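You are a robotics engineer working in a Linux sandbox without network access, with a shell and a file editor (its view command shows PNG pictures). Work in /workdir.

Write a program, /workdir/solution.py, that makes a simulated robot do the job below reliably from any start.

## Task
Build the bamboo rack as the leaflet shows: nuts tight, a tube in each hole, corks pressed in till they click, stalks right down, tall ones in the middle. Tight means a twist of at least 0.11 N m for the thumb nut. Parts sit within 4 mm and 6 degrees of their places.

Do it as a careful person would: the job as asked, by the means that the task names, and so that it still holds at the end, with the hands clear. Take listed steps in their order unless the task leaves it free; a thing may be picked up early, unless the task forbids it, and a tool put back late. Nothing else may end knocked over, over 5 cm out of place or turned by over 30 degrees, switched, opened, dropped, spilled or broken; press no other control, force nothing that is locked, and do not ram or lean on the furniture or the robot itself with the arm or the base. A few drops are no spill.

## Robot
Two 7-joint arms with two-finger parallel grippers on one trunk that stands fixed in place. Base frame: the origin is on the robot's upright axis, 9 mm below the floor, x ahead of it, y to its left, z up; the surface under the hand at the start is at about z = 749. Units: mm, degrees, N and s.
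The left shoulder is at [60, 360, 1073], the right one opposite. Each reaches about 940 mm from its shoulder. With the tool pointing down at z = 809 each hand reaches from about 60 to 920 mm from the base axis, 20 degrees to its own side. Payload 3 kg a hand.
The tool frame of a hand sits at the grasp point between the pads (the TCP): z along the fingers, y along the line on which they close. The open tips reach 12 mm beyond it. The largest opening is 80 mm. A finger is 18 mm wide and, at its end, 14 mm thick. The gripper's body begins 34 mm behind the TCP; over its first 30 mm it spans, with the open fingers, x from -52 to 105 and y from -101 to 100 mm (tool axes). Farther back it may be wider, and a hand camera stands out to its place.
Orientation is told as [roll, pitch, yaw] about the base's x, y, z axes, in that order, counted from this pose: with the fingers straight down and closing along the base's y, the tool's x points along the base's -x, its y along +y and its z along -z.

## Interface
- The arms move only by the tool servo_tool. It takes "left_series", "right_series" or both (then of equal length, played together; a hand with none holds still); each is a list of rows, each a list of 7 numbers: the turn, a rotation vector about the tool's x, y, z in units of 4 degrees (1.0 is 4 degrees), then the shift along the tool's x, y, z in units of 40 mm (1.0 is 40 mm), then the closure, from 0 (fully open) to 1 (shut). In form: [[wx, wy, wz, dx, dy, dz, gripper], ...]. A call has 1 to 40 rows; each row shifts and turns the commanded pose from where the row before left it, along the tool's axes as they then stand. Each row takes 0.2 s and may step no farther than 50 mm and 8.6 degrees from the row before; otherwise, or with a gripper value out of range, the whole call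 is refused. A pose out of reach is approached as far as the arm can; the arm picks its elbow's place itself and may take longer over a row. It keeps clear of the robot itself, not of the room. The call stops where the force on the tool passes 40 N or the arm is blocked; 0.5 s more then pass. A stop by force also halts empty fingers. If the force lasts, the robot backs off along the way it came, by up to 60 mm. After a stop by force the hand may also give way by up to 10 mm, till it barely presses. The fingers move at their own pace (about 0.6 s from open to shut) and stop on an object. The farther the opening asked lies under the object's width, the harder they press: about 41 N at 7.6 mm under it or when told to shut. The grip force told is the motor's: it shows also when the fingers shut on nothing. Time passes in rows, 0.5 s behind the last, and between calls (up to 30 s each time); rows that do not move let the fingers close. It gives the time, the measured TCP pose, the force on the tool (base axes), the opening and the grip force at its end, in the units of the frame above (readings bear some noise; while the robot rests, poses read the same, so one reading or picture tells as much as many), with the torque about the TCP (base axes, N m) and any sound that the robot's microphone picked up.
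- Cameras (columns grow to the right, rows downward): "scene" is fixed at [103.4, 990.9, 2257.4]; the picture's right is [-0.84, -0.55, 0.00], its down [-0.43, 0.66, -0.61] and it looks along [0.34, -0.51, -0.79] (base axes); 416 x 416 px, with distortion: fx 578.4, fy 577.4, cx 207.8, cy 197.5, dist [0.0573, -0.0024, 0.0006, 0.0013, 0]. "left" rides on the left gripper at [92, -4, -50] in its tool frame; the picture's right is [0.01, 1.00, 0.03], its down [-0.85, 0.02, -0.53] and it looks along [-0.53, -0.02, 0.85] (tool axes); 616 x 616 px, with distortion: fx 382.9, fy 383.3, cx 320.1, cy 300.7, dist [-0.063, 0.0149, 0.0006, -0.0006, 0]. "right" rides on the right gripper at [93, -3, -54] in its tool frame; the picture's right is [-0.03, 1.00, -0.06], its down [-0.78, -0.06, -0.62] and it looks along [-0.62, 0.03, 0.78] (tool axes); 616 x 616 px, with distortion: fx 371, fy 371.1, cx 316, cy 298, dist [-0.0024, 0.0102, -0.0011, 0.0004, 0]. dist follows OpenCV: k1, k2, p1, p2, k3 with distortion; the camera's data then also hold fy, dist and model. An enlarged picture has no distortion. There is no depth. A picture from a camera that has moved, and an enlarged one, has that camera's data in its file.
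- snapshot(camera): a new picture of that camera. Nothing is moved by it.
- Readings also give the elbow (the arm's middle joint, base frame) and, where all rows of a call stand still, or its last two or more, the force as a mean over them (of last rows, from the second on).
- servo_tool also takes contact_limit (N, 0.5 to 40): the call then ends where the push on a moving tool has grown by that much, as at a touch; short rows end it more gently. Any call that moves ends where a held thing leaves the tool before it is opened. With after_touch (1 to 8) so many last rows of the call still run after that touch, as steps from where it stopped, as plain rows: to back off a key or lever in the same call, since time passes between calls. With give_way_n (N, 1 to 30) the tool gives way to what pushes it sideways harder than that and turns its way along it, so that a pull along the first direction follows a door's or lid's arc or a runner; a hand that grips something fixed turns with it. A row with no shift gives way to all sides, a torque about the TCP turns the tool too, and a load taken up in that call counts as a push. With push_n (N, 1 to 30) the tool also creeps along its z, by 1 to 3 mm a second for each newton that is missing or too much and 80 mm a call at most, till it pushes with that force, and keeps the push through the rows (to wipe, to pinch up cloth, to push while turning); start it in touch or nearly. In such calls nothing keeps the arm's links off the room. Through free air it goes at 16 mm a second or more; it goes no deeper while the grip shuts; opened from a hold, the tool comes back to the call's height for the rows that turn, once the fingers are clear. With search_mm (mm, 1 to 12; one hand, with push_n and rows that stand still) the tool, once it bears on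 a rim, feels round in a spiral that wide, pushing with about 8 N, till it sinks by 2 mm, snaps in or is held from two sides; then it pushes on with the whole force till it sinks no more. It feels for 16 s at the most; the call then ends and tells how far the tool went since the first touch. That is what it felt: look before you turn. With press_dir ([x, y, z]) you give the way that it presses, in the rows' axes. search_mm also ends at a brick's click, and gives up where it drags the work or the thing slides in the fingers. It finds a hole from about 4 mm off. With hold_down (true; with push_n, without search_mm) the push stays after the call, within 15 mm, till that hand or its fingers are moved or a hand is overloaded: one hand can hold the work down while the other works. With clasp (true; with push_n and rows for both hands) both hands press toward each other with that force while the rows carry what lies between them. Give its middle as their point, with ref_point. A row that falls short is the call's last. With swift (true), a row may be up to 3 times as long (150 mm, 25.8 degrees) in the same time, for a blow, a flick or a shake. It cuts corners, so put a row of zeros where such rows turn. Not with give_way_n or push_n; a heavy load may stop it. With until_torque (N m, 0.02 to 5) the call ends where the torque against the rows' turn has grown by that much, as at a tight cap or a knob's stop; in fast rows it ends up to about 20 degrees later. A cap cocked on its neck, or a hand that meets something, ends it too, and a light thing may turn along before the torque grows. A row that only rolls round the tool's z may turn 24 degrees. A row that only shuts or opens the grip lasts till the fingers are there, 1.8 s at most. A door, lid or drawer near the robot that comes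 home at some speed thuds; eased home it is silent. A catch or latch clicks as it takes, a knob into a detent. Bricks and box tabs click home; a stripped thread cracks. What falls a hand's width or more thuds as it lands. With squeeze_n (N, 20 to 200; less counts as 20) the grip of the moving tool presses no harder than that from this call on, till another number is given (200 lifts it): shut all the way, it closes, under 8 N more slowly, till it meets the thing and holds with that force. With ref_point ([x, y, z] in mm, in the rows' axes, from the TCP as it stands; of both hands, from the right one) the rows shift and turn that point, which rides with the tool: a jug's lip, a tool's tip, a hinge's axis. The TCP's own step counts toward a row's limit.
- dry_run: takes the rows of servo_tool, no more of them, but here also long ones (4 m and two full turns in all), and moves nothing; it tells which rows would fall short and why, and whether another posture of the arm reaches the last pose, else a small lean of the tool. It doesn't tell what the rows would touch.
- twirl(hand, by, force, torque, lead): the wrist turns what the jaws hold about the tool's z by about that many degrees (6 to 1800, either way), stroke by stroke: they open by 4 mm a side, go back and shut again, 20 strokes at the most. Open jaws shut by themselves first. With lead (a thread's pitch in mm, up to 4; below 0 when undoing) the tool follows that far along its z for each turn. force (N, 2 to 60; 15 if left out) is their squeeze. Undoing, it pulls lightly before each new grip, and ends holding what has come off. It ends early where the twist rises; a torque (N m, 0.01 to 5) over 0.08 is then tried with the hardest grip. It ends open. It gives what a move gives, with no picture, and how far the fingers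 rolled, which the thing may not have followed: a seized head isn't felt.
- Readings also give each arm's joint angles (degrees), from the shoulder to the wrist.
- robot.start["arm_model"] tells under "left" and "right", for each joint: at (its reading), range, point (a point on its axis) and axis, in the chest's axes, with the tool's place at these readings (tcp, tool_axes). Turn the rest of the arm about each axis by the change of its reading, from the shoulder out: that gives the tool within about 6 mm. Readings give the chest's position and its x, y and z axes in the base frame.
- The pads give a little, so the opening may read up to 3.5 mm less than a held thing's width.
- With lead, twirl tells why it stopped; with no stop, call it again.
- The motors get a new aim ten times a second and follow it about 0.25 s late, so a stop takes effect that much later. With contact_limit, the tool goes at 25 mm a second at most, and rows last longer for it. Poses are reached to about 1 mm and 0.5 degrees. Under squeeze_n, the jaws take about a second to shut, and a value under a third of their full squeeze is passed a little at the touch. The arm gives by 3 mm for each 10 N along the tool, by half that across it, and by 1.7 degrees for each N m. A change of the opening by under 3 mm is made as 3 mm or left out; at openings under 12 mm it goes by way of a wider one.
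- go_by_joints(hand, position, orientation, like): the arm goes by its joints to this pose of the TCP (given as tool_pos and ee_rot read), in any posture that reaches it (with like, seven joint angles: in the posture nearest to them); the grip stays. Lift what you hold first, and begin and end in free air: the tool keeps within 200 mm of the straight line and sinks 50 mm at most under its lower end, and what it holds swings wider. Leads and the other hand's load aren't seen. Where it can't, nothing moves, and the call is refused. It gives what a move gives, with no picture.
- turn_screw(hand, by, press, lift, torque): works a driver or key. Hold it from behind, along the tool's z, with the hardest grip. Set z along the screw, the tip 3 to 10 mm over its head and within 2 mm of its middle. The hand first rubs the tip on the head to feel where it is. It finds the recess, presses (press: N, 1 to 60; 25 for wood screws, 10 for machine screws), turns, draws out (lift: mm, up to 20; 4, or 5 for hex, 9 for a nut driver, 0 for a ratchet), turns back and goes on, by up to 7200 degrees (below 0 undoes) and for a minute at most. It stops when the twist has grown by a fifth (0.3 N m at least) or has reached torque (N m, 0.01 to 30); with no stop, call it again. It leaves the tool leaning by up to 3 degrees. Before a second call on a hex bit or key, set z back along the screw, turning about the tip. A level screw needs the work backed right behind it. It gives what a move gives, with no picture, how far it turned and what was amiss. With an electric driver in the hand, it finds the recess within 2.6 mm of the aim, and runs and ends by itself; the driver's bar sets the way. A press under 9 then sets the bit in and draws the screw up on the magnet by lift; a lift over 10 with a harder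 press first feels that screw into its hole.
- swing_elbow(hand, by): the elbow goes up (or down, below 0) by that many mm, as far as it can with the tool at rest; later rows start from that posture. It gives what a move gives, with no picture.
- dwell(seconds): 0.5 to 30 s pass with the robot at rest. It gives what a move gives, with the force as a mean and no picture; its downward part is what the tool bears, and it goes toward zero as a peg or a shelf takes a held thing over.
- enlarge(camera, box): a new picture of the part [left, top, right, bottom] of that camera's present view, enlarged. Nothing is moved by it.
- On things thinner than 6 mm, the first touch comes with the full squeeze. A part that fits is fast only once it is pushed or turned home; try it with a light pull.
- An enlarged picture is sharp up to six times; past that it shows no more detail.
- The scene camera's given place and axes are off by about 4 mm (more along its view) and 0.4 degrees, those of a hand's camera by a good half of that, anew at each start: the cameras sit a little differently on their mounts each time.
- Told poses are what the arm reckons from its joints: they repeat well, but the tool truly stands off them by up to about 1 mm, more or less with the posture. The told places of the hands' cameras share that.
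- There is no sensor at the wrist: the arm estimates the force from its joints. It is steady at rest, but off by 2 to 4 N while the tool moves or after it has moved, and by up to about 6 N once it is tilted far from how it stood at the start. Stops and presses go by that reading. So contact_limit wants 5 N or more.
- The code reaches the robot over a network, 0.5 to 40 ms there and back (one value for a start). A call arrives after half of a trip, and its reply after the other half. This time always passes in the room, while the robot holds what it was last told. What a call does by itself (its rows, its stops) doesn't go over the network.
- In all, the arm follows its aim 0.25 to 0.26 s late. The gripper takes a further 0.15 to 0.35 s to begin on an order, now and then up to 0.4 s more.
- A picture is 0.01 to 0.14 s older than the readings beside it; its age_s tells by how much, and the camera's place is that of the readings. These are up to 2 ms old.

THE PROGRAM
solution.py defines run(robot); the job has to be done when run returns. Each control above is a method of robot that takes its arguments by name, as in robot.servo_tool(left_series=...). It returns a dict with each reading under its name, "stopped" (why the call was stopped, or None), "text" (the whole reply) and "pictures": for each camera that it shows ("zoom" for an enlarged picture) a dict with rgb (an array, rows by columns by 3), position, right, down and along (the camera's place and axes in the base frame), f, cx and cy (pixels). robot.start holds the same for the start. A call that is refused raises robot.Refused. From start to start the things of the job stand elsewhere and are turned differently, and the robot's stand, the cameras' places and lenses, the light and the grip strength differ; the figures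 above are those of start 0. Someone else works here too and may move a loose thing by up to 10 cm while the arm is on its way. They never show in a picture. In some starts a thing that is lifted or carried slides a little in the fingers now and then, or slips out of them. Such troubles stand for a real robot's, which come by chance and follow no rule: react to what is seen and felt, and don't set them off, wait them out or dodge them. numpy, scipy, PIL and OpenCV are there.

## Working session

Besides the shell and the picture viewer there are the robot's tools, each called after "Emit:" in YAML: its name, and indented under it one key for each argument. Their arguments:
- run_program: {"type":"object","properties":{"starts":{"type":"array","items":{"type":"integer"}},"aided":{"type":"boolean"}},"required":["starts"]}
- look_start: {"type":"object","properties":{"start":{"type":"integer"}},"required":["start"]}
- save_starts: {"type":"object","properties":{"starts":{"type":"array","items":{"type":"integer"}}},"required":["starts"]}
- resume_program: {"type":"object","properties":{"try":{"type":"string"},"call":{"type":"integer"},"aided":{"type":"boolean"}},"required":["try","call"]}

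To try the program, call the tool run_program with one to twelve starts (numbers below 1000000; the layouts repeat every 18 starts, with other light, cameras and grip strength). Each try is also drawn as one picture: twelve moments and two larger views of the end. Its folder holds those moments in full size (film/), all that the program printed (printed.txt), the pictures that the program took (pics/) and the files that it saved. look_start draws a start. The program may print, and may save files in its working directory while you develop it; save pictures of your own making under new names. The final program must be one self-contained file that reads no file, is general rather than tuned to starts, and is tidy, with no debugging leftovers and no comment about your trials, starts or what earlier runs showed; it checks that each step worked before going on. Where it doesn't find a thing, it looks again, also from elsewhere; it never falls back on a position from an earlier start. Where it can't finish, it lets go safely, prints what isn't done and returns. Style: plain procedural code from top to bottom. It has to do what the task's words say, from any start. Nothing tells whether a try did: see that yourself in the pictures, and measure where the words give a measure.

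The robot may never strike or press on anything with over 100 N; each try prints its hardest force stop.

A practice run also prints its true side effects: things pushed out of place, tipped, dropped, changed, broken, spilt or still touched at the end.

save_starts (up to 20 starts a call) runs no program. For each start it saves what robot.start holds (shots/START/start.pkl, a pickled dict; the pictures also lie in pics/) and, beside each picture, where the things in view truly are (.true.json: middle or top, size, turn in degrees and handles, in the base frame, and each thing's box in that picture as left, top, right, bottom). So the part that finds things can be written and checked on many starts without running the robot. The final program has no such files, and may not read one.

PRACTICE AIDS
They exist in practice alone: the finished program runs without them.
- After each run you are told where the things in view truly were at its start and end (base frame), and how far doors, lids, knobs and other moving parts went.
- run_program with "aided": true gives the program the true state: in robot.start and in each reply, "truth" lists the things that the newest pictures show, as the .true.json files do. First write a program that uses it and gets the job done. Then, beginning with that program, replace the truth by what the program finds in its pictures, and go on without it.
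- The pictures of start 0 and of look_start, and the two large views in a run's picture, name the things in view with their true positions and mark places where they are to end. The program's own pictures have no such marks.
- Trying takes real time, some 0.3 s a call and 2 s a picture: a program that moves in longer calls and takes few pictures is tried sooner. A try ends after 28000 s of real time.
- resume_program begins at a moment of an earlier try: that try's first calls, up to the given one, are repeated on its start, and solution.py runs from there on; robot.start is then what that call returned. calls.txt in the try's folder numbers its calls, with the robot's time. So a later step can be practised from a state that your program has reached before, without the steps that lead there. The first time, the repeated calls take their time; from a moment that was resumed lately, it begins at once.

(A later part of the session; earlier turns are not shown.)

View /workdir/view/m.png

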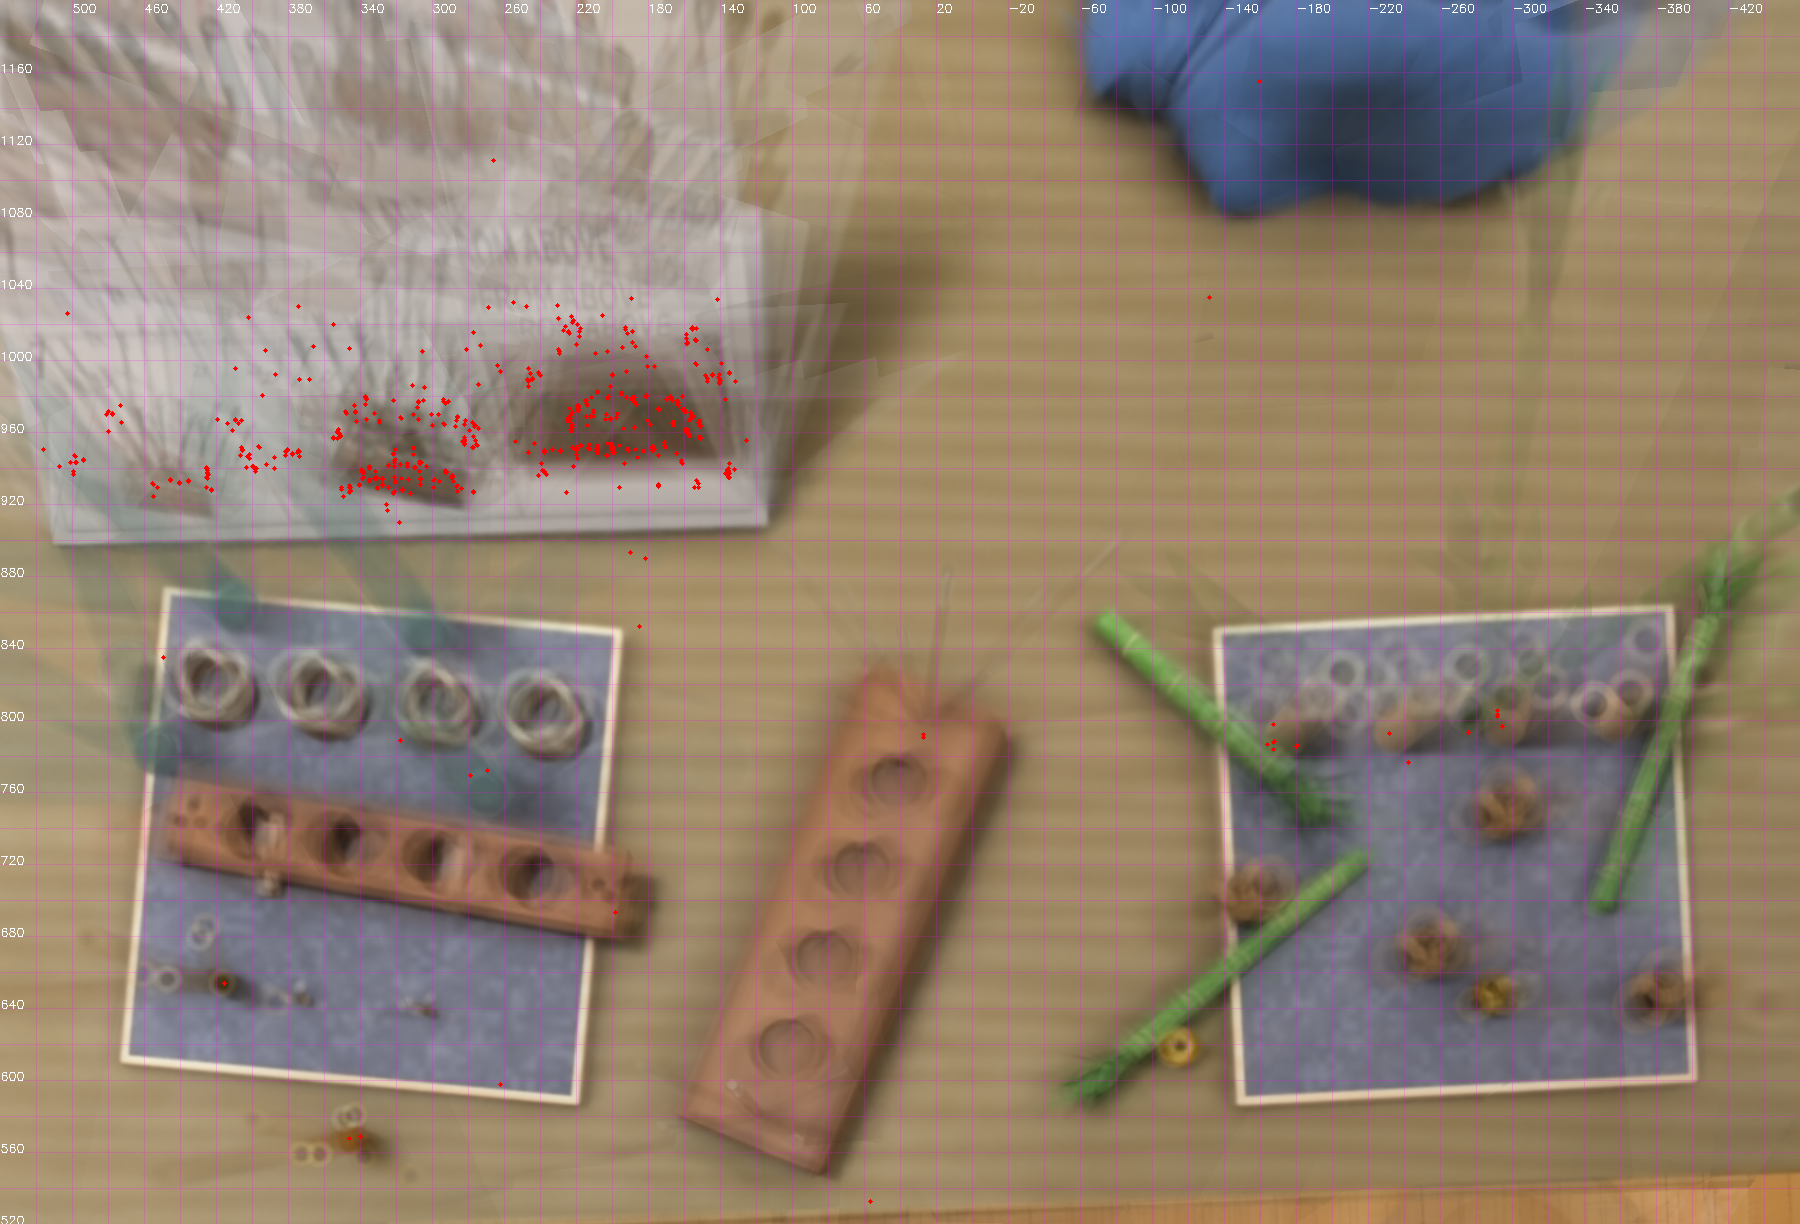

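```bash
cd /workdir; ls; ls dev dev/src runs; cat dev/src/10_head.py dev/src/20_shapes.py
```

```text
data
dev
pics
runs
shots
solution.py
start0
view
dev:
ba.py
basic.py
basic_q.py
geo.py
handrect.py
lib.py
mont.py
sheet.py
showtruth.py
src
t1.py
t2.py

dev/src:
10_head.py
20_shapes.py
40_view.py

runs:
002_start1
004_start0
005_start0
006_start0
006_start2
007_start0
007_start1
007_start10
007_start11
007_start2
007_start3
007_start4
007_start5
007_start6
007_start7
007_start8
007_start9
008_start12
008_start13
008_start14
008_start15
008_start16
008_start17
"""Builds the bamboo rack: sleeves, rail, thumb nuts, tubes, corks and stalks, in the leaflet's order.

The hand cameras calibrate themselves on a survey of the table. Things are found by matching
their outlines to the edges in several pictures. One hand carries a part while the other watches
it from the side, so that it is lined up with its seat before it goes in.

Lengths are in mm and angles in degrees. A pose is a 4 x 4 matrix in the base frame.
"""
from itertools import combinations, product
from types import SimpleNamespace as Record

import cv2
import numpy as np
from scipy.spatial import cKDTree
from scipy.spatial.transform import Rotation

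HANDS = ("left", "right")
OTHER = {"left": "right", "right": "left"}
SIDE = {"left": 1, "right": -1}
X_AXIS, Y_AXIS, UP = np.eye(3)

# The kit at its nominal size. The origin of a thing is the middle of its foot.
HOLES = (-75, -25, 25, 75)
RODS = (-112.5, 112.5)
BASE_TOP, POCKET_FLOOR, RAIL_FOOT, RAIL_TOP, ROD_TOP = 21.0, 13.0, 69.0, 77.5, 89.6
TUBE_LENGTH, TUBE_FLOOR, CORK_PLUG, CORK_LENGTH = 96.2, 4.4, 8.8, 20.0
MAT = 7.6
STEM = {"short stalk": 133.5, "tall stalk": 167.0}
LEAVES = 41.0

# Solids as (is round, middle x, middle y, half x, half y, lowest z, highest z).
SOLIDS = {
    "base": [(False, 0, 0, 130, 41, 1.5, BASE_TOP)] + [(True, x, 0, 2.87, 2.87, BASE_TOP, ROD_TOP - 1) for x in RODS],
    "rail": [(False, 0, 0, 124.15, 21.15, 0, 8.5)],
    "sleeve": [(True, 0, 0, 6.7, 6.7, 0.4, 47.6)],
    "nut": [(True, 0, 0, 10.15, 10.15, 4.2, 12.3), (True, 0, 0, 6.05, 6.05, 0.3, 4.2)],
    "tube": [(True, 0, 0, 13.45, 13.45, 1.5, TUBE_LENGTH)],
    "cork": [(True, 0, 0, 14.4, 14.4, CORK_PLUG, 19.5), (True, 0, 0, 10.1, 10.1, 1.0, CORK_PLUG)],
    "short stalk": [(True, 0, 0, 5.55, 5.55, 0.3, STEM["short stalk"])],
    "tall stalk": [(True, 0, 0, 5.55, 5.55, 0.3, STEM["tall stalk"])],
    "stalk holder": [(True, 0, 0, 11.5, 11.5, 0, 38)],
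    "tube holder": [(True, 0, 0, 19.5, 19.5, 0, 18)],
    "hole": [],
}
# Further circles that show on a thing, as (middle x, z, radius).
CIRCLES = {
    "base": [(x, BASE_TOP, 14.6) for x in HOLES],
    "rail": [(x, 8.5, 14.3) for x in HOLES] + [(x, 8.5, 3.65) for x in RODS],
    "sleeve": [(0, 0.2, 3.6), (0, 47.8, 3.6)],
    "nut": [(0, 0.2, 3.1), (0, 12.4, 3.1)],
    "tube": [(0, TUBE_LENGTH, 10.8)],
    "cork": [(0, 0, 6.4), (0, CORK_LENGTH, 8.1)],
    "short stalk": [(0, 22 + 33.3 * k, 5.9) for k in range(4)],
    "tall stalk": [(0, 22 + 33.3 * k, 5.9) for k in range(5)],
    "stalk holder": [(0, 38, 6.6)],
    "tube holder": [(0, 18, 14.5)],
    "hole": [(0, 0, 14.5)],
}

# What the program knows at present; run() fills it.
now = Record()


# ---------------------------------------------------------------- poses

def unit(v):
    return v / np.maximum(np.linalg.norm(v, axis=-1, keepdims=True), 1e-9)


def turn(axis, degrees):
    return Rotation.from_rotvec(unit(np.asarray(axis, float)) * np.radians(degrees)).as_matrix()


def turn_onto(a, b):
    """The least rotation that takes direction a to direction b."""
    axis = np.cross(a, b)
    if np.linalg.norm(axis) < 1e-9:
        axis = np.cross(a, X_AXIS if abs(a[0]) < 0.9 else Y_AXIS)
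    return turn(axis, angle_between(a, b))


def angle_between(a, b):
    return np.degrees(np.arctan2(np.linalg.norm(np.cross(a, b)), np.dot(a, b)))


def heading(v):
    return np.degrees(np.arctan2(v[1], v[0]))


def pose_of(position, axes=np.eye(3)):
    pose = np.eye(4)
    pose[:3, :3], pose[:3, 3] = axes, position
    return pose


def shifted(pose, by):
    return pose_of(pose[:3, 3] + by, pose[:3, :3])


def inverse(pose):
    return pose_of(-pose[:3, 3] @ pose[:3, :3], pose[:3, :3].T)


def to_world(pose, points):
    return np.asarray(points) @ pose[:3, :3].T + pose[:3, 3]


def to_local(pose, points):
    return (np.asarray(points) - pose[:3, 3]) @ pose[:3, :3]


def tool_axes(roll=0.0, pitch=0.0, yaw=0.0):
    return Rotation.from_euler("xyz", [roll, pitch, yaw], degrees=True).as_matrix() @ np.diag([-1.0, 1.0, -1.0])


def difference(pose, goal):
    """Shift and rotation vector (radians) that lead from one pose to another."""
    return np.r_[goal[:3, 3] - pose[:3, 3], Rotation.from_matrix(goal[:3, :3] @ pose[:3, :3].T).as_rotvec()]


def advanced(pose, step):
    return pose_of(pose[:3, 3] + step[:3], Rotation.from_rotvec(step[3:]).as_matrix() @ pose[:3, :3])


def tilt(pose):
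    return angle_between(pose[:3, 2], UP)


def grid(*ranges):
    return np.stack(np.meshgrid(*ranges, indexing="ij"), -1).reshape(-1, len(ranges)).astype(float)


def span(reach, step):
    return np.arange(-int(reach / step), int(reach / step) + 1) * step


# ---------------------------------------------------------------- shapes

def thing(kind, pose, score=0.0):
    solids = [(s[0], *(now.scale * np.array(s[1:]))) for s in SOLIDS[kind]]
    return Record(kind=kind, pose=pose, score=score, solids=solids, circles=now.scale * np.array(CIRCLES[kind]))


def placed(body, pose):
    return Record(**{**vars(body), "pose": pose})


def length_of(kind):
    return now.scale * (STEM[kind] + LEAVES if kind in STEM else max(s[6] for s in SOLIDS[kind]))


def middle_of(body):
    return to_world(body.pose, UP * length_of(body.kind) / 2)


def gripper(pose, opening):
    """A hand as solids: pads, finger shanks, body, side box, camera, bracket and wrist."""
    fingers = [(False, 0, side * (opening / 2 + y), half_x, half_y, low, high)
               for y, half_x, half_y, low, high in ((6.7, 8.8, 6.7, -5.6, 12.0), (11, 9.5, 8, -14, -5.6),
                                                    (16.5, 10.5, 8.5, -34, -14)) for side in (-1, 1)]
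    body = [(False, 0, 0, 21, 103, -130, -34), (False, -40, 0, 13, 17, -86, -43), (False, 93, 0, 24, 22, -90, -42),
            (False, 52, 0, 30, 17, -104, -68), (True, 0, 0, 46, 46, -305, -95), (False, 0, 62, 30, 30, -162, -120)]
    return Record(kind="hand", pose=pose, solids=fingers + body)


def distance_to(body, points):
    """How far points lie outside a body (below zero: inside it)."""
    local = to_local(body.pose, points)
    nearest = np.full(len(local), np.inf)
    for is_round, x, y, half_x, half_y, low, high in body.solids:
        dx, dy = abs(local[:, 0] - x), abs(local[:, 1] - y)
        dx, dy = (np.hypot(dx, dy) - half_x, -np.inf) if is_round else (dx - half_x, dy - half_y)
        dz = np.maximum(low - local[:, 2], local[:, 2] - high)
        outside = np.sqrt(np.maximum(dx, 0) ** 2 + np.maximum(dy, 0) ** 2 + np.maximum(dz, 0) ** 2)
        nearest = np.minimum(nearest, outside + np.minimum(np.maximum(np.maximum(dx, dy), dz), 0))
    return nearest


def hidden(points, eye, bodies):
    """Which points cannot be seen from the eye because one of the bodies is in the way."""
    blocked = np.zeros(len(points), bool)
    for body in bodies:
        grow = 0.6 if body.kind == "hand" else -0.12
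        start = to_local(body.pose, eye)
        ray = to_local(body.pose, points) - start + 1e-9
        for is_round, x, y, half_x, half_y, low, high in body.solids:
            origin = start - [x, y, (low + high) / 2]
            half = np.array([half_x, half_y, (high - low) / 2]) + grow
            enter, leave = -origin / ray - half / abs(ray), -origin / ray + half / abs(ray)
            if is_round:
                a, b = (ray[:, :2] ** 2).sum(1), ray[:, :2] @ origin[:2]
                root = b * b - a * (origin[:2] @ origin[:2] - half[0] ** 2)
                root = np.sign(root) * np.sqrt(abs(root))
                enter[:, 0], leave[:, 0] = (-b - root) / a, (-b + root) / a
            blocked |= np.maximum(enter.max(1), 0.15) < np.minimum(leave.min(1), 1)
    return blocked


def line_edge(a, b, spacing):
    a, b = np.array(a, float), np.array(b, float)
    count = int(max(2, np.linalg.norm(b - a) / spacing))
    return np.c_[a + (np.arange(count)[:, None] + 0.5) / count * (b - a), np.tile(unit(b - a), (count, 1))]


def circle_edge(x, y, z, radius, spacing):
    a = np.linspace(0, 2 * np.pi, int(max(8, 2 * np.pi * radius / spacing)), endpoint=False)
    return np.c_[x + radius * np.cos(a), y + radius * np.sin(a), z + 0 * a, -np.sin(a), np.cos(a), 0 * a]


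def outline(body, eye, spacing):
    """Points and tangents of the edges that a body shows to the eye."""
    seen_from = to_local(body.pose, eye)
    edges = [circle_edge(x, 0, z, radius, spacing) for x, z, radius in body.circles]
    for is_round, x, y, half_x, half_y, low, high in body.solids:
        if is_round:
            edges += [circle_edge(x, y, z, half_x, spacing) for z in (low, high)]
            dx, dy = seen_from[0] - x, seen_from[1] - y
            aside = np.arccos(min(1.0, half_x / max(np.hypot(dx, dy), 1e-6)))
            corners = [(x + half_x * np.cos(a), y + half_x * np.sin(a))
                       for a in np.arctan2(dy, dx) + np.array([-aside, aside]) if aside > 0]
        else:
            corners = [(x + i * half_x, y + j * half_y) for i, j in ((-1, -1), (-1, 1), (1, 1), (1, -1))]
            edges += [line_edge((*corners[i - 1], z), (*corners[i], z), spacing) for i in range(4) for z in (low, high)]
        edges += [line_edge((*corner, low), (*corner, high), spacing) for corner in corners]
    edges = np.vstack(edges)
    points, tangents = to_world(body.pose, edges[:, :3]), edges[:, 3:] @ body.pose[:3, :3].T
    keep = ~hidden(points, eye, [body]) & (abs((unit(points - eye) * tangents).sum(1)) < 0.96)
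    return points[keep], tangents[keep]
```

```bash
cd /workdir; cat dev/src/40_view.py; cat dev/lib.py dev/basic_q.py
```

```text
# ---------------------------------------------------------------- pictures

def make_view(picture, hand, hands):
    """A picture without distortion, with its edges, and with the hands that stand in its way."""
    rgb, f = picture["rgb"], picture["f"]
    lens = np.array([[f, 0, picture["cx"]], [0, f, picture["cy"]], [0, 0, 1]])
    if "dist" in picture:
        given = lens.copy()
        given[1, 1] = picture["fy"]
        maps = cv2.initUndistortRectifyMap(given, np.array(picture["dist"], float), None, lens, rgb.shape[1::-1], cv2.CV_32F)
        rgb = cv2.remap(rgb, *maps, cv2.INTER_CUBIC, borderMode=cv2.BORDER_REPLICATE)
    axes = Rotation.from_matrix(np.c_[picture["right"], picture["down"], picture["along"]]).as_matrix()
    view = Record(hand=hand, hands=hands, rgb=rgb, f=f, centre=lens[:2, 2], size=len(rgb),
                  pose=pose_of(picture["position"], axes) @ now.camera_error[hand])
    colour_axes = np.array([[0.33, 0.34, 0.33], [-0.9, 0.9, 0], [-0.35, -0.35, 0.7]], np.float32)
    view.image = cv2.GaussianBlur(24 * np.sqrt(rgb.astype(np.float32) + 16), (0, 0), 0.9) @ colour_axes.T
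    gx, gy = (cv2.Sobel(view.image, -1, i, 1 - i, scale=1 / 8) for i in (1, 0))
    xx, xy, yy = (gx * gx).sum(2), (gx * gy).sum(2), (gy * gy).sum(2)
    view.grain = float(np.clip(2.2 * np.sqrt(np.percentile(xx + yy, 35)), 1.2, 4.0))
    pixels = grid(*[np.arange(4, view.size, 8)] * 2)[:, ::-1]
    covered = hidden(view.pose[:3, 3] + 300 * rays(view, pixels), view.pose[:3, 3], hands)
    covered = cv2.dilate(covered.reshape(-1, int(np.sqrt(len(pixels)))).astype(np.uint8), np.ones((3, 3)))
    view.free = 1 - cv2.resize(covered, rgb.shape[1::-1], interpolation=cv2.INTER_NEAREST)
    view.edges = ((xx - yy + 2j * xy) / (xx + yy + view.grain ** 2)).astype(np.complex64)
    view.free[[0, -1]] = view.free[:, [0, -1]] = 0
    return view


def rays(view, pixels):
    return unit(np.c_[(pixels - view.centre) / view.f, np.ones(len(pixels))]) @ view.pose[:3, :3].T


def project(view, points):
    local = to_local(view.pose, points)
    return view.f * local[..., :2] / np.maximum(local[..., 2:], 1) + view.centre


def pixel_size(view, point):
    return max(to_local(view.pose, point)[2], 1) / view.f


def look_up(image, pixels):
    index = np.clip(pixels + 0.5, 0, len(image) - 1).astype(np.int32)
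    return image[index[..., 1], index[..., 0]]


def matched_features(views):
    """Features that two views share: both views' numbers and both rays in the cameras' axes."""
    sift = cv2.SIFT_create(1200, contrastThreshold=0.03, enable_precise_upscale=True)
    features = []
    for view in views:
        keys, described = sift.detectAndCompute(cv2.cvtColor(view.rgb, cv2.COLOR_RGB2GRAY), view.free)
        features.append((rays(view, np.array([key.pt for key in keys])) @ view.pose[:3, :3], described))
    matches = []
    for i, j in combinations(range(len(views)), 2):
        for best, second in cv2.BFMatcher().knnMatch(features[i][1], features[j][1], k=2):
            if best.distance < 0.75 * second.distance:
                matches.append((i, j, *features[i][0][best.queryIdx], *features[j][0][best.trainIdx]))
    matches = np.array(matches)
    return matches[:, 0].astype(int), matches[:, 1].astype(int), matches[:, 2:5], matches[:, 5:]


def crossing(poses_a, rays_a, poses_b, rays_b):
    """By what angle pairs of rays miss each other, where they come nearest, and the sine between them."""
    a, b = np.einsum("nij,nj->ni", poses_a[:, :3, :3], rays_a), np.einsum("nij,nj->ni", poses_b[:, :3, :3], rays_b)
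    baseline = poses_b[:, :3, 3] - poses_a[:, :3, 3]
    across_a, across_b, normal = np.cross(baseline, a), np.cross(baseline, b), np.cross(a, b)
    miss = (across_a * b).sum(1) / np.sqrt((across_a ** 2 + across_b ** 2).sum(1) + 1e-9)
    depth = (across_b * normal).sum(1) / ((normal ** 2).sum(1) + 1e-12)
    return miss, poses_a[:, :3, 3] + depth[:, None] * a, np.linalg.norm(normal, axis=1) * (depth > 150)


def calibrate(views):
    """Finds how each camera truly sits on its hand, corrects the views, and returns the points that they share."""
    i, j, rays_i, rays_j = matched_features(views)
    count = len(views)
    to_views = np.zeros((6 * count, 12 + 6 * count))
    for k, view in enumerate(views):
        first = 6 * HANDS.index(view.hand)
        to_views[6 * k:6 * k + 6, first:first + 6] = np.diag([2.5] * 3 + [0.004] * 3)
        to_views[6 * k:6 * k + 6, 12 + 6 * k:18 + 6 * k] = np.diag([0.25] * 3 + [0.0004] * 3)
    share = np.minimum(1, 60 / np.bincount(i * count + j)[i * count + j])
    errors = np.zeros(12 + 6 * count)
    for noise in (0.004, 0.002, 0.001, 0.0007) + (0.0005,) * 5:
        poses = np.array([v.pose @ advanced(np.eye(4), e) for v, e in zip(views, (to_views @ errors).reshape(-1, 6))])
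        miss, points, parallax = crossing(poses[i], rays_i, poses[j], rays_j)
        slope = np.zeros((len(i), 6 * count))
        for k, step in enumerate(1e-5 * np.eye(6)):
            nudged = poses @ advanced(np.eye(4), step)
            slope[np.arange(len(i)), 6 * i + k] = (crossing(nudged[i], rays_i, poses[j], rays_j)[0] - miss) / 1e-5
            slope[np.arange(len(i)), 6 * j + k] = (crossing(poses[i], rays_i, nudged[j], rays_j)[0] - miss) / 1e-5
        slope = slope @ to_views
        weighted = slope.T * (share * (abs(miss) < 5 * noise) * (parallax > 0) / (noise ** 2 + miss ** 2))
        errors -= np.linalg.solve(weighted @ slope + np.eye(len(errors)), weighted @ miss + errors)
    for view, pose in zip(views, poses):
        view.pose = pose
    for hand, error in zip(HANDS, errors[:12].reshape(2, 6) * ([2.5] * 3 + [0.004] * 3)):
        now.camera_error[hand] = now.camera_error[hand] @ advanced(np.eye(4), error)
    return points[(abs(miss) < 0.0012) & (parallax > 0.15)]


# ---------------------------------------------------------------- matching outlines

def shown_edges(view, group, spacing, others=()):
    """The part of a group's outline that the view shows, with other bodies and the hands in the way."""
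    eye = view.pose[:3, 3]
    points, tangents = (np.vstack(parts) for parts in zip(*[outline(body, eye, spacing) for body in group]))
    pixels = project(view, points)
    keep = (pixels.min(1) > 4) & (pixels.max(1) < view.size - 5)
    points, tangents = points[keep], tangents[keep]
    keep = ~hidden(points, eye, [body for body in (*group, *others, *view.hands) if body.kind != "tube"])
    return points[keep], tangents[keep]


def agreement(view, points, tangents, shifts):
    """For each shift of an outline and each of its points: the pixel, and +1 on an edge along it, -1 on one across."""
    along = unit(project(view, points + tangents) - project(view, points))
    local = to_local(view.pose, points).astype(np.float32) + (shifts @ view.pose[:3, :3]).astype(np.float32)[:, None]
    pixels = local[..., :2] * (np.float32(view.f) / np.maximum(local[..., 2:], 1)) + view.centre.astype(np.float32)
    return pixels, -(look_up(view.edges, pixels) * ((along[:, 0] - 1j * along[:, 1]) ** 2).astype(np.complex64)).real


def scores(group, views, shifts=np.zeros((1, 3)), others=(), spacing=2.0):
    """How well the views show a group of bodies after each of some small shifts: 0 not at all, 1 perfectly."""
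    total, count = np.zeros(len(shifts)), 5
    for view in views:
        points, tangents = shown_edges(view, group, spacing, others)
        if len(points):
            total += agreement(view, points, tangents, shifts)[1].sum(1)
            count += len(points)
    return total / count


def nearest_edges(view, points, tangents, reach):
    """For outline points: the direction in which they can be measured, the way to the nearest edge, and its clearness."""
    pixels = project(view, points)
    along = unit(project(view, points + 0.1 * tangents) - pixels)
    across = along[:, ::-1] * [1, -1]
    slope = np.stack([((project(view, points + 0.1 * axis) - pixels) * across).sum(1) / 0.1 for axis in np.eye(3)], 1)
    per_mm = np.linalg.norm(slope, axis=1)
    width = np.clip(reach * per_mm, 1.0, 25.0)
    steps = span(2 * np.median(width) + 2, 0.75)
    profile = 0
    for aside in (-1.5, 0, 1.5):
        where = (pixels[:, None] + aside * along[:, None] + steps[:, None] * across[:, None]).astype(np.float32)
        profile = profile + cv2.remap(view.image, where, None, cv2.INTER_LINEAR, borderMode=cv2.BORDER_REPLICATE) / 3
    strength = np.linalg.norm(np.gradient(profile, 0.75, axis=1), axis=2)
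    before, here, after = strength[:, :-2], strength[:, 1:-1], strength[:, 2:]
    found = look_up(view.edges, pixels[:, None] + steps[1:-1, None] * across[:, None])
    aligned = np.clip((found * ((across[:, :1] - 1j * across[:, 1:]) ** 2)).real / (abs(found) + 1e-6), 0, 1) ** 3
    offset = steps[1:-1] + 0.75 * np.clip((after - before) / (2 * np.maximum(2 * here - before - after, 1e-6)), -0.5, 0.5)
    clear = (here >= before) * (here > after) * aligned * here ** 2 / (here ** 2 + view.grain ** 2)
    best = np.arange(len(points)), (clear * here ** 0.3 * np.exp(-0.5 * (offset / width[:, None]) ** 2)).argmax(1)
    return slope / per_mm[:, None], offset[best] / per_mm, clear[best], 1 / per_mm


def fit(groups, slacks, views, reaches=(2.5, 1.5, 0.8, 0.5, 0.3), others=(), spacing=2.0, resize=False):
    """Moves rigid groups of bodies until their outlines lie on the edges in the views.

    A slack is (pose, shifts, turns): how far a group may be off along and about the axes of that pose.
    Each view may itself be slightly off, which cancels between groups that it shows together.
    With resize, the size of the kit is fitted too. Returns the moved groups.
    """
    spreads = [np.r_[np.broadcast_to(shifts, 3), np.radians(np.broadcast_to(turns, 3))] for _, shifts, turns in slacks]
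    spreads = np.concatenate(spreads + [np.full(3 * len(views), 0.4), [0.03 * resize]])
    state, scale, moved = np.zeros(len(spreads)), now.scale, groups
    for reach in reaches:
        rows, ways, weights, widths = [np.zeros((0, len(state)))], [[]], [[]], [[]]
        for (v, view), (g, group) in product(enumerate(views), enumerate(moved)):
            own = slice(6 * len(groups) + 3 * v, 6 * len(groups) + 3 * v + 3)
            view = placed(view, shifted(view.pose, (state * spreads)[own]))
            rest = [body for other in moved if other is not group for body in other]
            points, tangents = shown_edges(view, group, spacing, [*rest, *others])
            if len(points) < 3:
                continue
            direction, way, clear, pixel = nearest_edges(view, points, tangents, reach)
            frame = slacks[g][0]
            row = np.zeros((len(points), len(state)))
            row[:, 6 * g:6 * g + 3] = direction @ frame[:3, :3]
            row[:, 6 * g + 3:6 * g + 6] = np.cross(points - frame[:3, 3], direction) @ frame[:3, :3]
            row[:, own] = -direction
            row[:, -1] = ((points - group[0].pose[:3, 3]) * direction).sum(1)
            rows.append(row * spreads)
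            ways.append(way + rows[-1] @ state)
            weights.append(clear * min(1, 60 / len(points)) / (0.2 ** 2 + (0.5 * pixel) ** 2))
            widths.append(np.maximum(0.7 * reach, 0.7 * pixel))
        rows, ways, weights, widths = np.vstack(rows), np.concatenate(ways), np.concatenate(weights), np.concatenate(widths)
        for _ in range(4):
            weighted = rows.T * (weights / (1 + ((ways - rows @ state) / widths) ** 2) ** 2)
            state = np.linalg.solve(weighted @ rows + np.eye(len(state)), weighted @ ways)
        now.scale = scale * (1 + state[-1] * spreads[-1])
        changes = [frame @ advanced(np.eye(4), (state * spreads)[6 * g:6 * g + 6]) @ inverse(frame)
                   for g, (frame, _, _) in enumerate(slacks)]
        moved = [[thing(body.kind, change @ body.pose) for body in group] for group, change in zip(groups, changes)]
    return moved


def refined(body, views, shifts=3.0, turns=0.0, others=(), **options):
    """One body, fitted to the views and scored."""
    body = fit([[body]], [(pose_of(middle_of(body), body.pose[:3, :3]), shifts, turns)], views, others=others, **options)[0][0]
    body.score = scores([body], views, others=others)[0]
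    return body


import glob,pickle,os,sys,time,json
os.environ.setdefault('OMP_NUM_THREADS','1'); os.environ.setdefault('OPENBLAS_NUM_THREADS','1')
for _f in sorted(glob.glob('/workdir/dev/src/*.py')): exec(compile(open(_f).read(),_f,'exec'))
np.set_printoptions(precision=2,suppress=True,linewidth=170)
NAMES={'rack base':'base','brass sleeve':'sleeve','tube rail':'rail','glass tube':'tube','short bamboo stalk':'short stalk','tall bamboo stalk':'tall stalk','thumb nut':'nut','cork':'cork'}
def load(s,tags=('first','survey')):
    A=pickle.load(open(f'/workdir/data/{s}/pics.pkl','rb'))
    now.scale=1.0; now.camera_error={h:np.eye(4) for h in HANDS}
    def hands(p):
        if 'read' not in p: return [gripper(pose_of(*p['tool']),80)]
        return [gripper(pose_of(p['read'][h+'_tool_pos'],tool_axes(*p['read'][h+'_ee_rot'])),80) for h in HANDS]
    V=[make_view(p,p['cam'],hands(p)) for p in A if p['tag'] in ('first','survey')]
    f=f'/workdir/data/{s}/cal2.pkl'
    if os.path.exists(f):
        poses,now.camera_error,pts=pickle.load(open(f,'rb'))
        for v,p in zip(V,poses): v.pose=p
    else:
        pts=calibrate(V); pickle.dump(([v.pose for v in V],now.camera_error,pts),open(f,'wb'))
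    if 'geo' in tags: V=[make_view(p,p['cam'],hands(p)) for p in A if p['tag']=='geo' and 'box' in p]
    T=[dict(t,kind=NAMES[t['name']]) for t in A[0]['truth']]
    return V,pts,T
def draw(view,bodies,k=1,col=(255,0,255),spacing=None,im=None):
    if im is None: im=cv2.resize(view.rgb,None,fx=k,fy=k,interpolation=cv2.INTER_CUBIC)
    for b in bodies:
        sp=spacing or max(.5,5*pixel_size(view,b.pose[:3,3])/k)
        P,_=shown_edges(view,[b],sp,[o for o in bodies if o is not b])
        for u in project(view,P): cv2.circle(im,(int(((u[0]+.5)*k-.5)*8),int(((u[1]+.5)*k-.5)*8)),5,col,-1,cv2.LINE_AA,3)
    return im
def sheet(ims,cols,size=None,out='/workdir/view/m.png',tags=None):
    c=[]
    for i,im in enumerate(ims):
        im=np.ascontiguousarray(im[::-1,::-1])
        if size: im=cv2.resize(im,(size,size),interpolation=cv2.INTER_AREA)
        if tags: cv2.putText(im,str(tags[i]),(4,16),0,.5,(255,0,0),2)
        c.append(im)
    while len(c)%cols: c.append(0*c[0])
    cv2.imwrite(out,np.vstack([np.hstack(c[i:i+cols]) for i in range(0,len(c),cols)])[...,::-1])
import time, pickle
LOG=open("log.txt","w")
def print(*a): LOG.write(" ".join(map(str,a))+"\n"); LOG.flush()
import numpy as np, cv2
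from scipy.spatial.transform import Rotation as Rot
R0=np.diag([-1.,1.,-1.])
S={}
def rpy(r,p,y): return Rot.from_euler('xyz',[r,p,y],degrees=True).as_matrix()@R0
def pose(h):
    r=S['r']; return np.array(r[h+'_tool_pos'],float), rpy(*r[h+'_ee_rot'])
def upd(r):
    if 'left_tool_pos' in r or 'right_tool_pos' in r: S['r']={**S['r'],**r}
    return r
def init(robot):
    S['robot']=robot; S['r']=dict(robot.start); S['g']={'left':0.,'right':0.}; S['pics']=[]
def rows_to(p0,Ra,p1,Rb,g,step=35,ang=7):
    rv=Rot.from_matrix(Ra.T@Rb).as_rotvec()
    n=int(max(1,np.ceil(np.linalg.norm(p1-p0)/step),np.ceil(np.degrees(np.linalg.norm(rv))/ang)))
    out=[];R=Ra
    for i in range(n):
        out.append([*(np.degrees(rv)/n/4),*(R.T@(p1-p0)/n/40),g]); R=R@Rot.from_rotvec(rv/n).as_matrix()
    return [[float(x) for x in r] for r in out]
def move(h,p,R=None,g=None,step=35,**kw):
    p0,Ra=pose(h)
    if R is None: R=Ra
    if g is not None: S['g'][h]=g
    rows=rows_to(p0,Ra,np.array(p,float),R,S['g'][h],step)
    for i in range(0,len(rows),40):
        r=upd(S['robot'].servo_tool(**{h+'_series':rows[i:i+40]},**kw))
        if r['stopped']: print('STOP',r['stopped']); break
    p1,Rb=pose(h)
    print(h,'to',np.round(p,1),'err',np.round(p1-p,2),np.round(np.degrees(Rot.from_matrix(Rb@R.T).as_rotvec()),2),'F',r[h+'_contact_force'],'w',r[h+'_grip_width'],'t',r['time_s'],list(r['pictures']))
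    return r
def snap(c,tag=''):
    t=time.time()
    r=S['robot'].snapshot(camera=c); p=dict(r['pictures'][c]); p['tag']=tag; p['cam']=c
    if c!='scene': p['tool']=pose(c)
    p['truth']=r.get('truth')
    S['pics'].append(p); print('snap',c,tag,round(time.time()-t,2),r.get('time_s')); return r
def zoom(c,box,tag=''):
    t=time.time()
    r=S['robot'].enlarge(camera=c,box=[int(b) for b in box]); p=dict(r['pictures']['zoom']); p['tag']=tag; p['cam']=c; p['box']=box
    if c!='scene': p['tool']=pose(c)
    p['truth']=r.get('truth')
    S['pics'].append(p); print('zoom',c,tag,round(time.time()-t,2),p['rgb'].shape,r.get('time_s')); return r
def proj(p,X):
    d=np.asarray(X,float)-p['position']; z=d@p['along']; x=d@p['right']/z; y=d@p['down']/z
    k=p.get('dist')
    if k is not None:
        r2=x*x+y*y; m=1+k[0]*r2+k[1]*r2*r2
        x,y=x*m+2*k[2]*x*y+k[3]*(r2+2*x*x), y*m+k[2]*(r2+2*y*y)+2*k[3]*x*y
    return np.stack([p['cx']+p['f']*x,p['cy']+p.get('fy',p['f'])*y],-1)
def save(): pickle.dump(S['pics'],open('pics.pkl','wb'))
```

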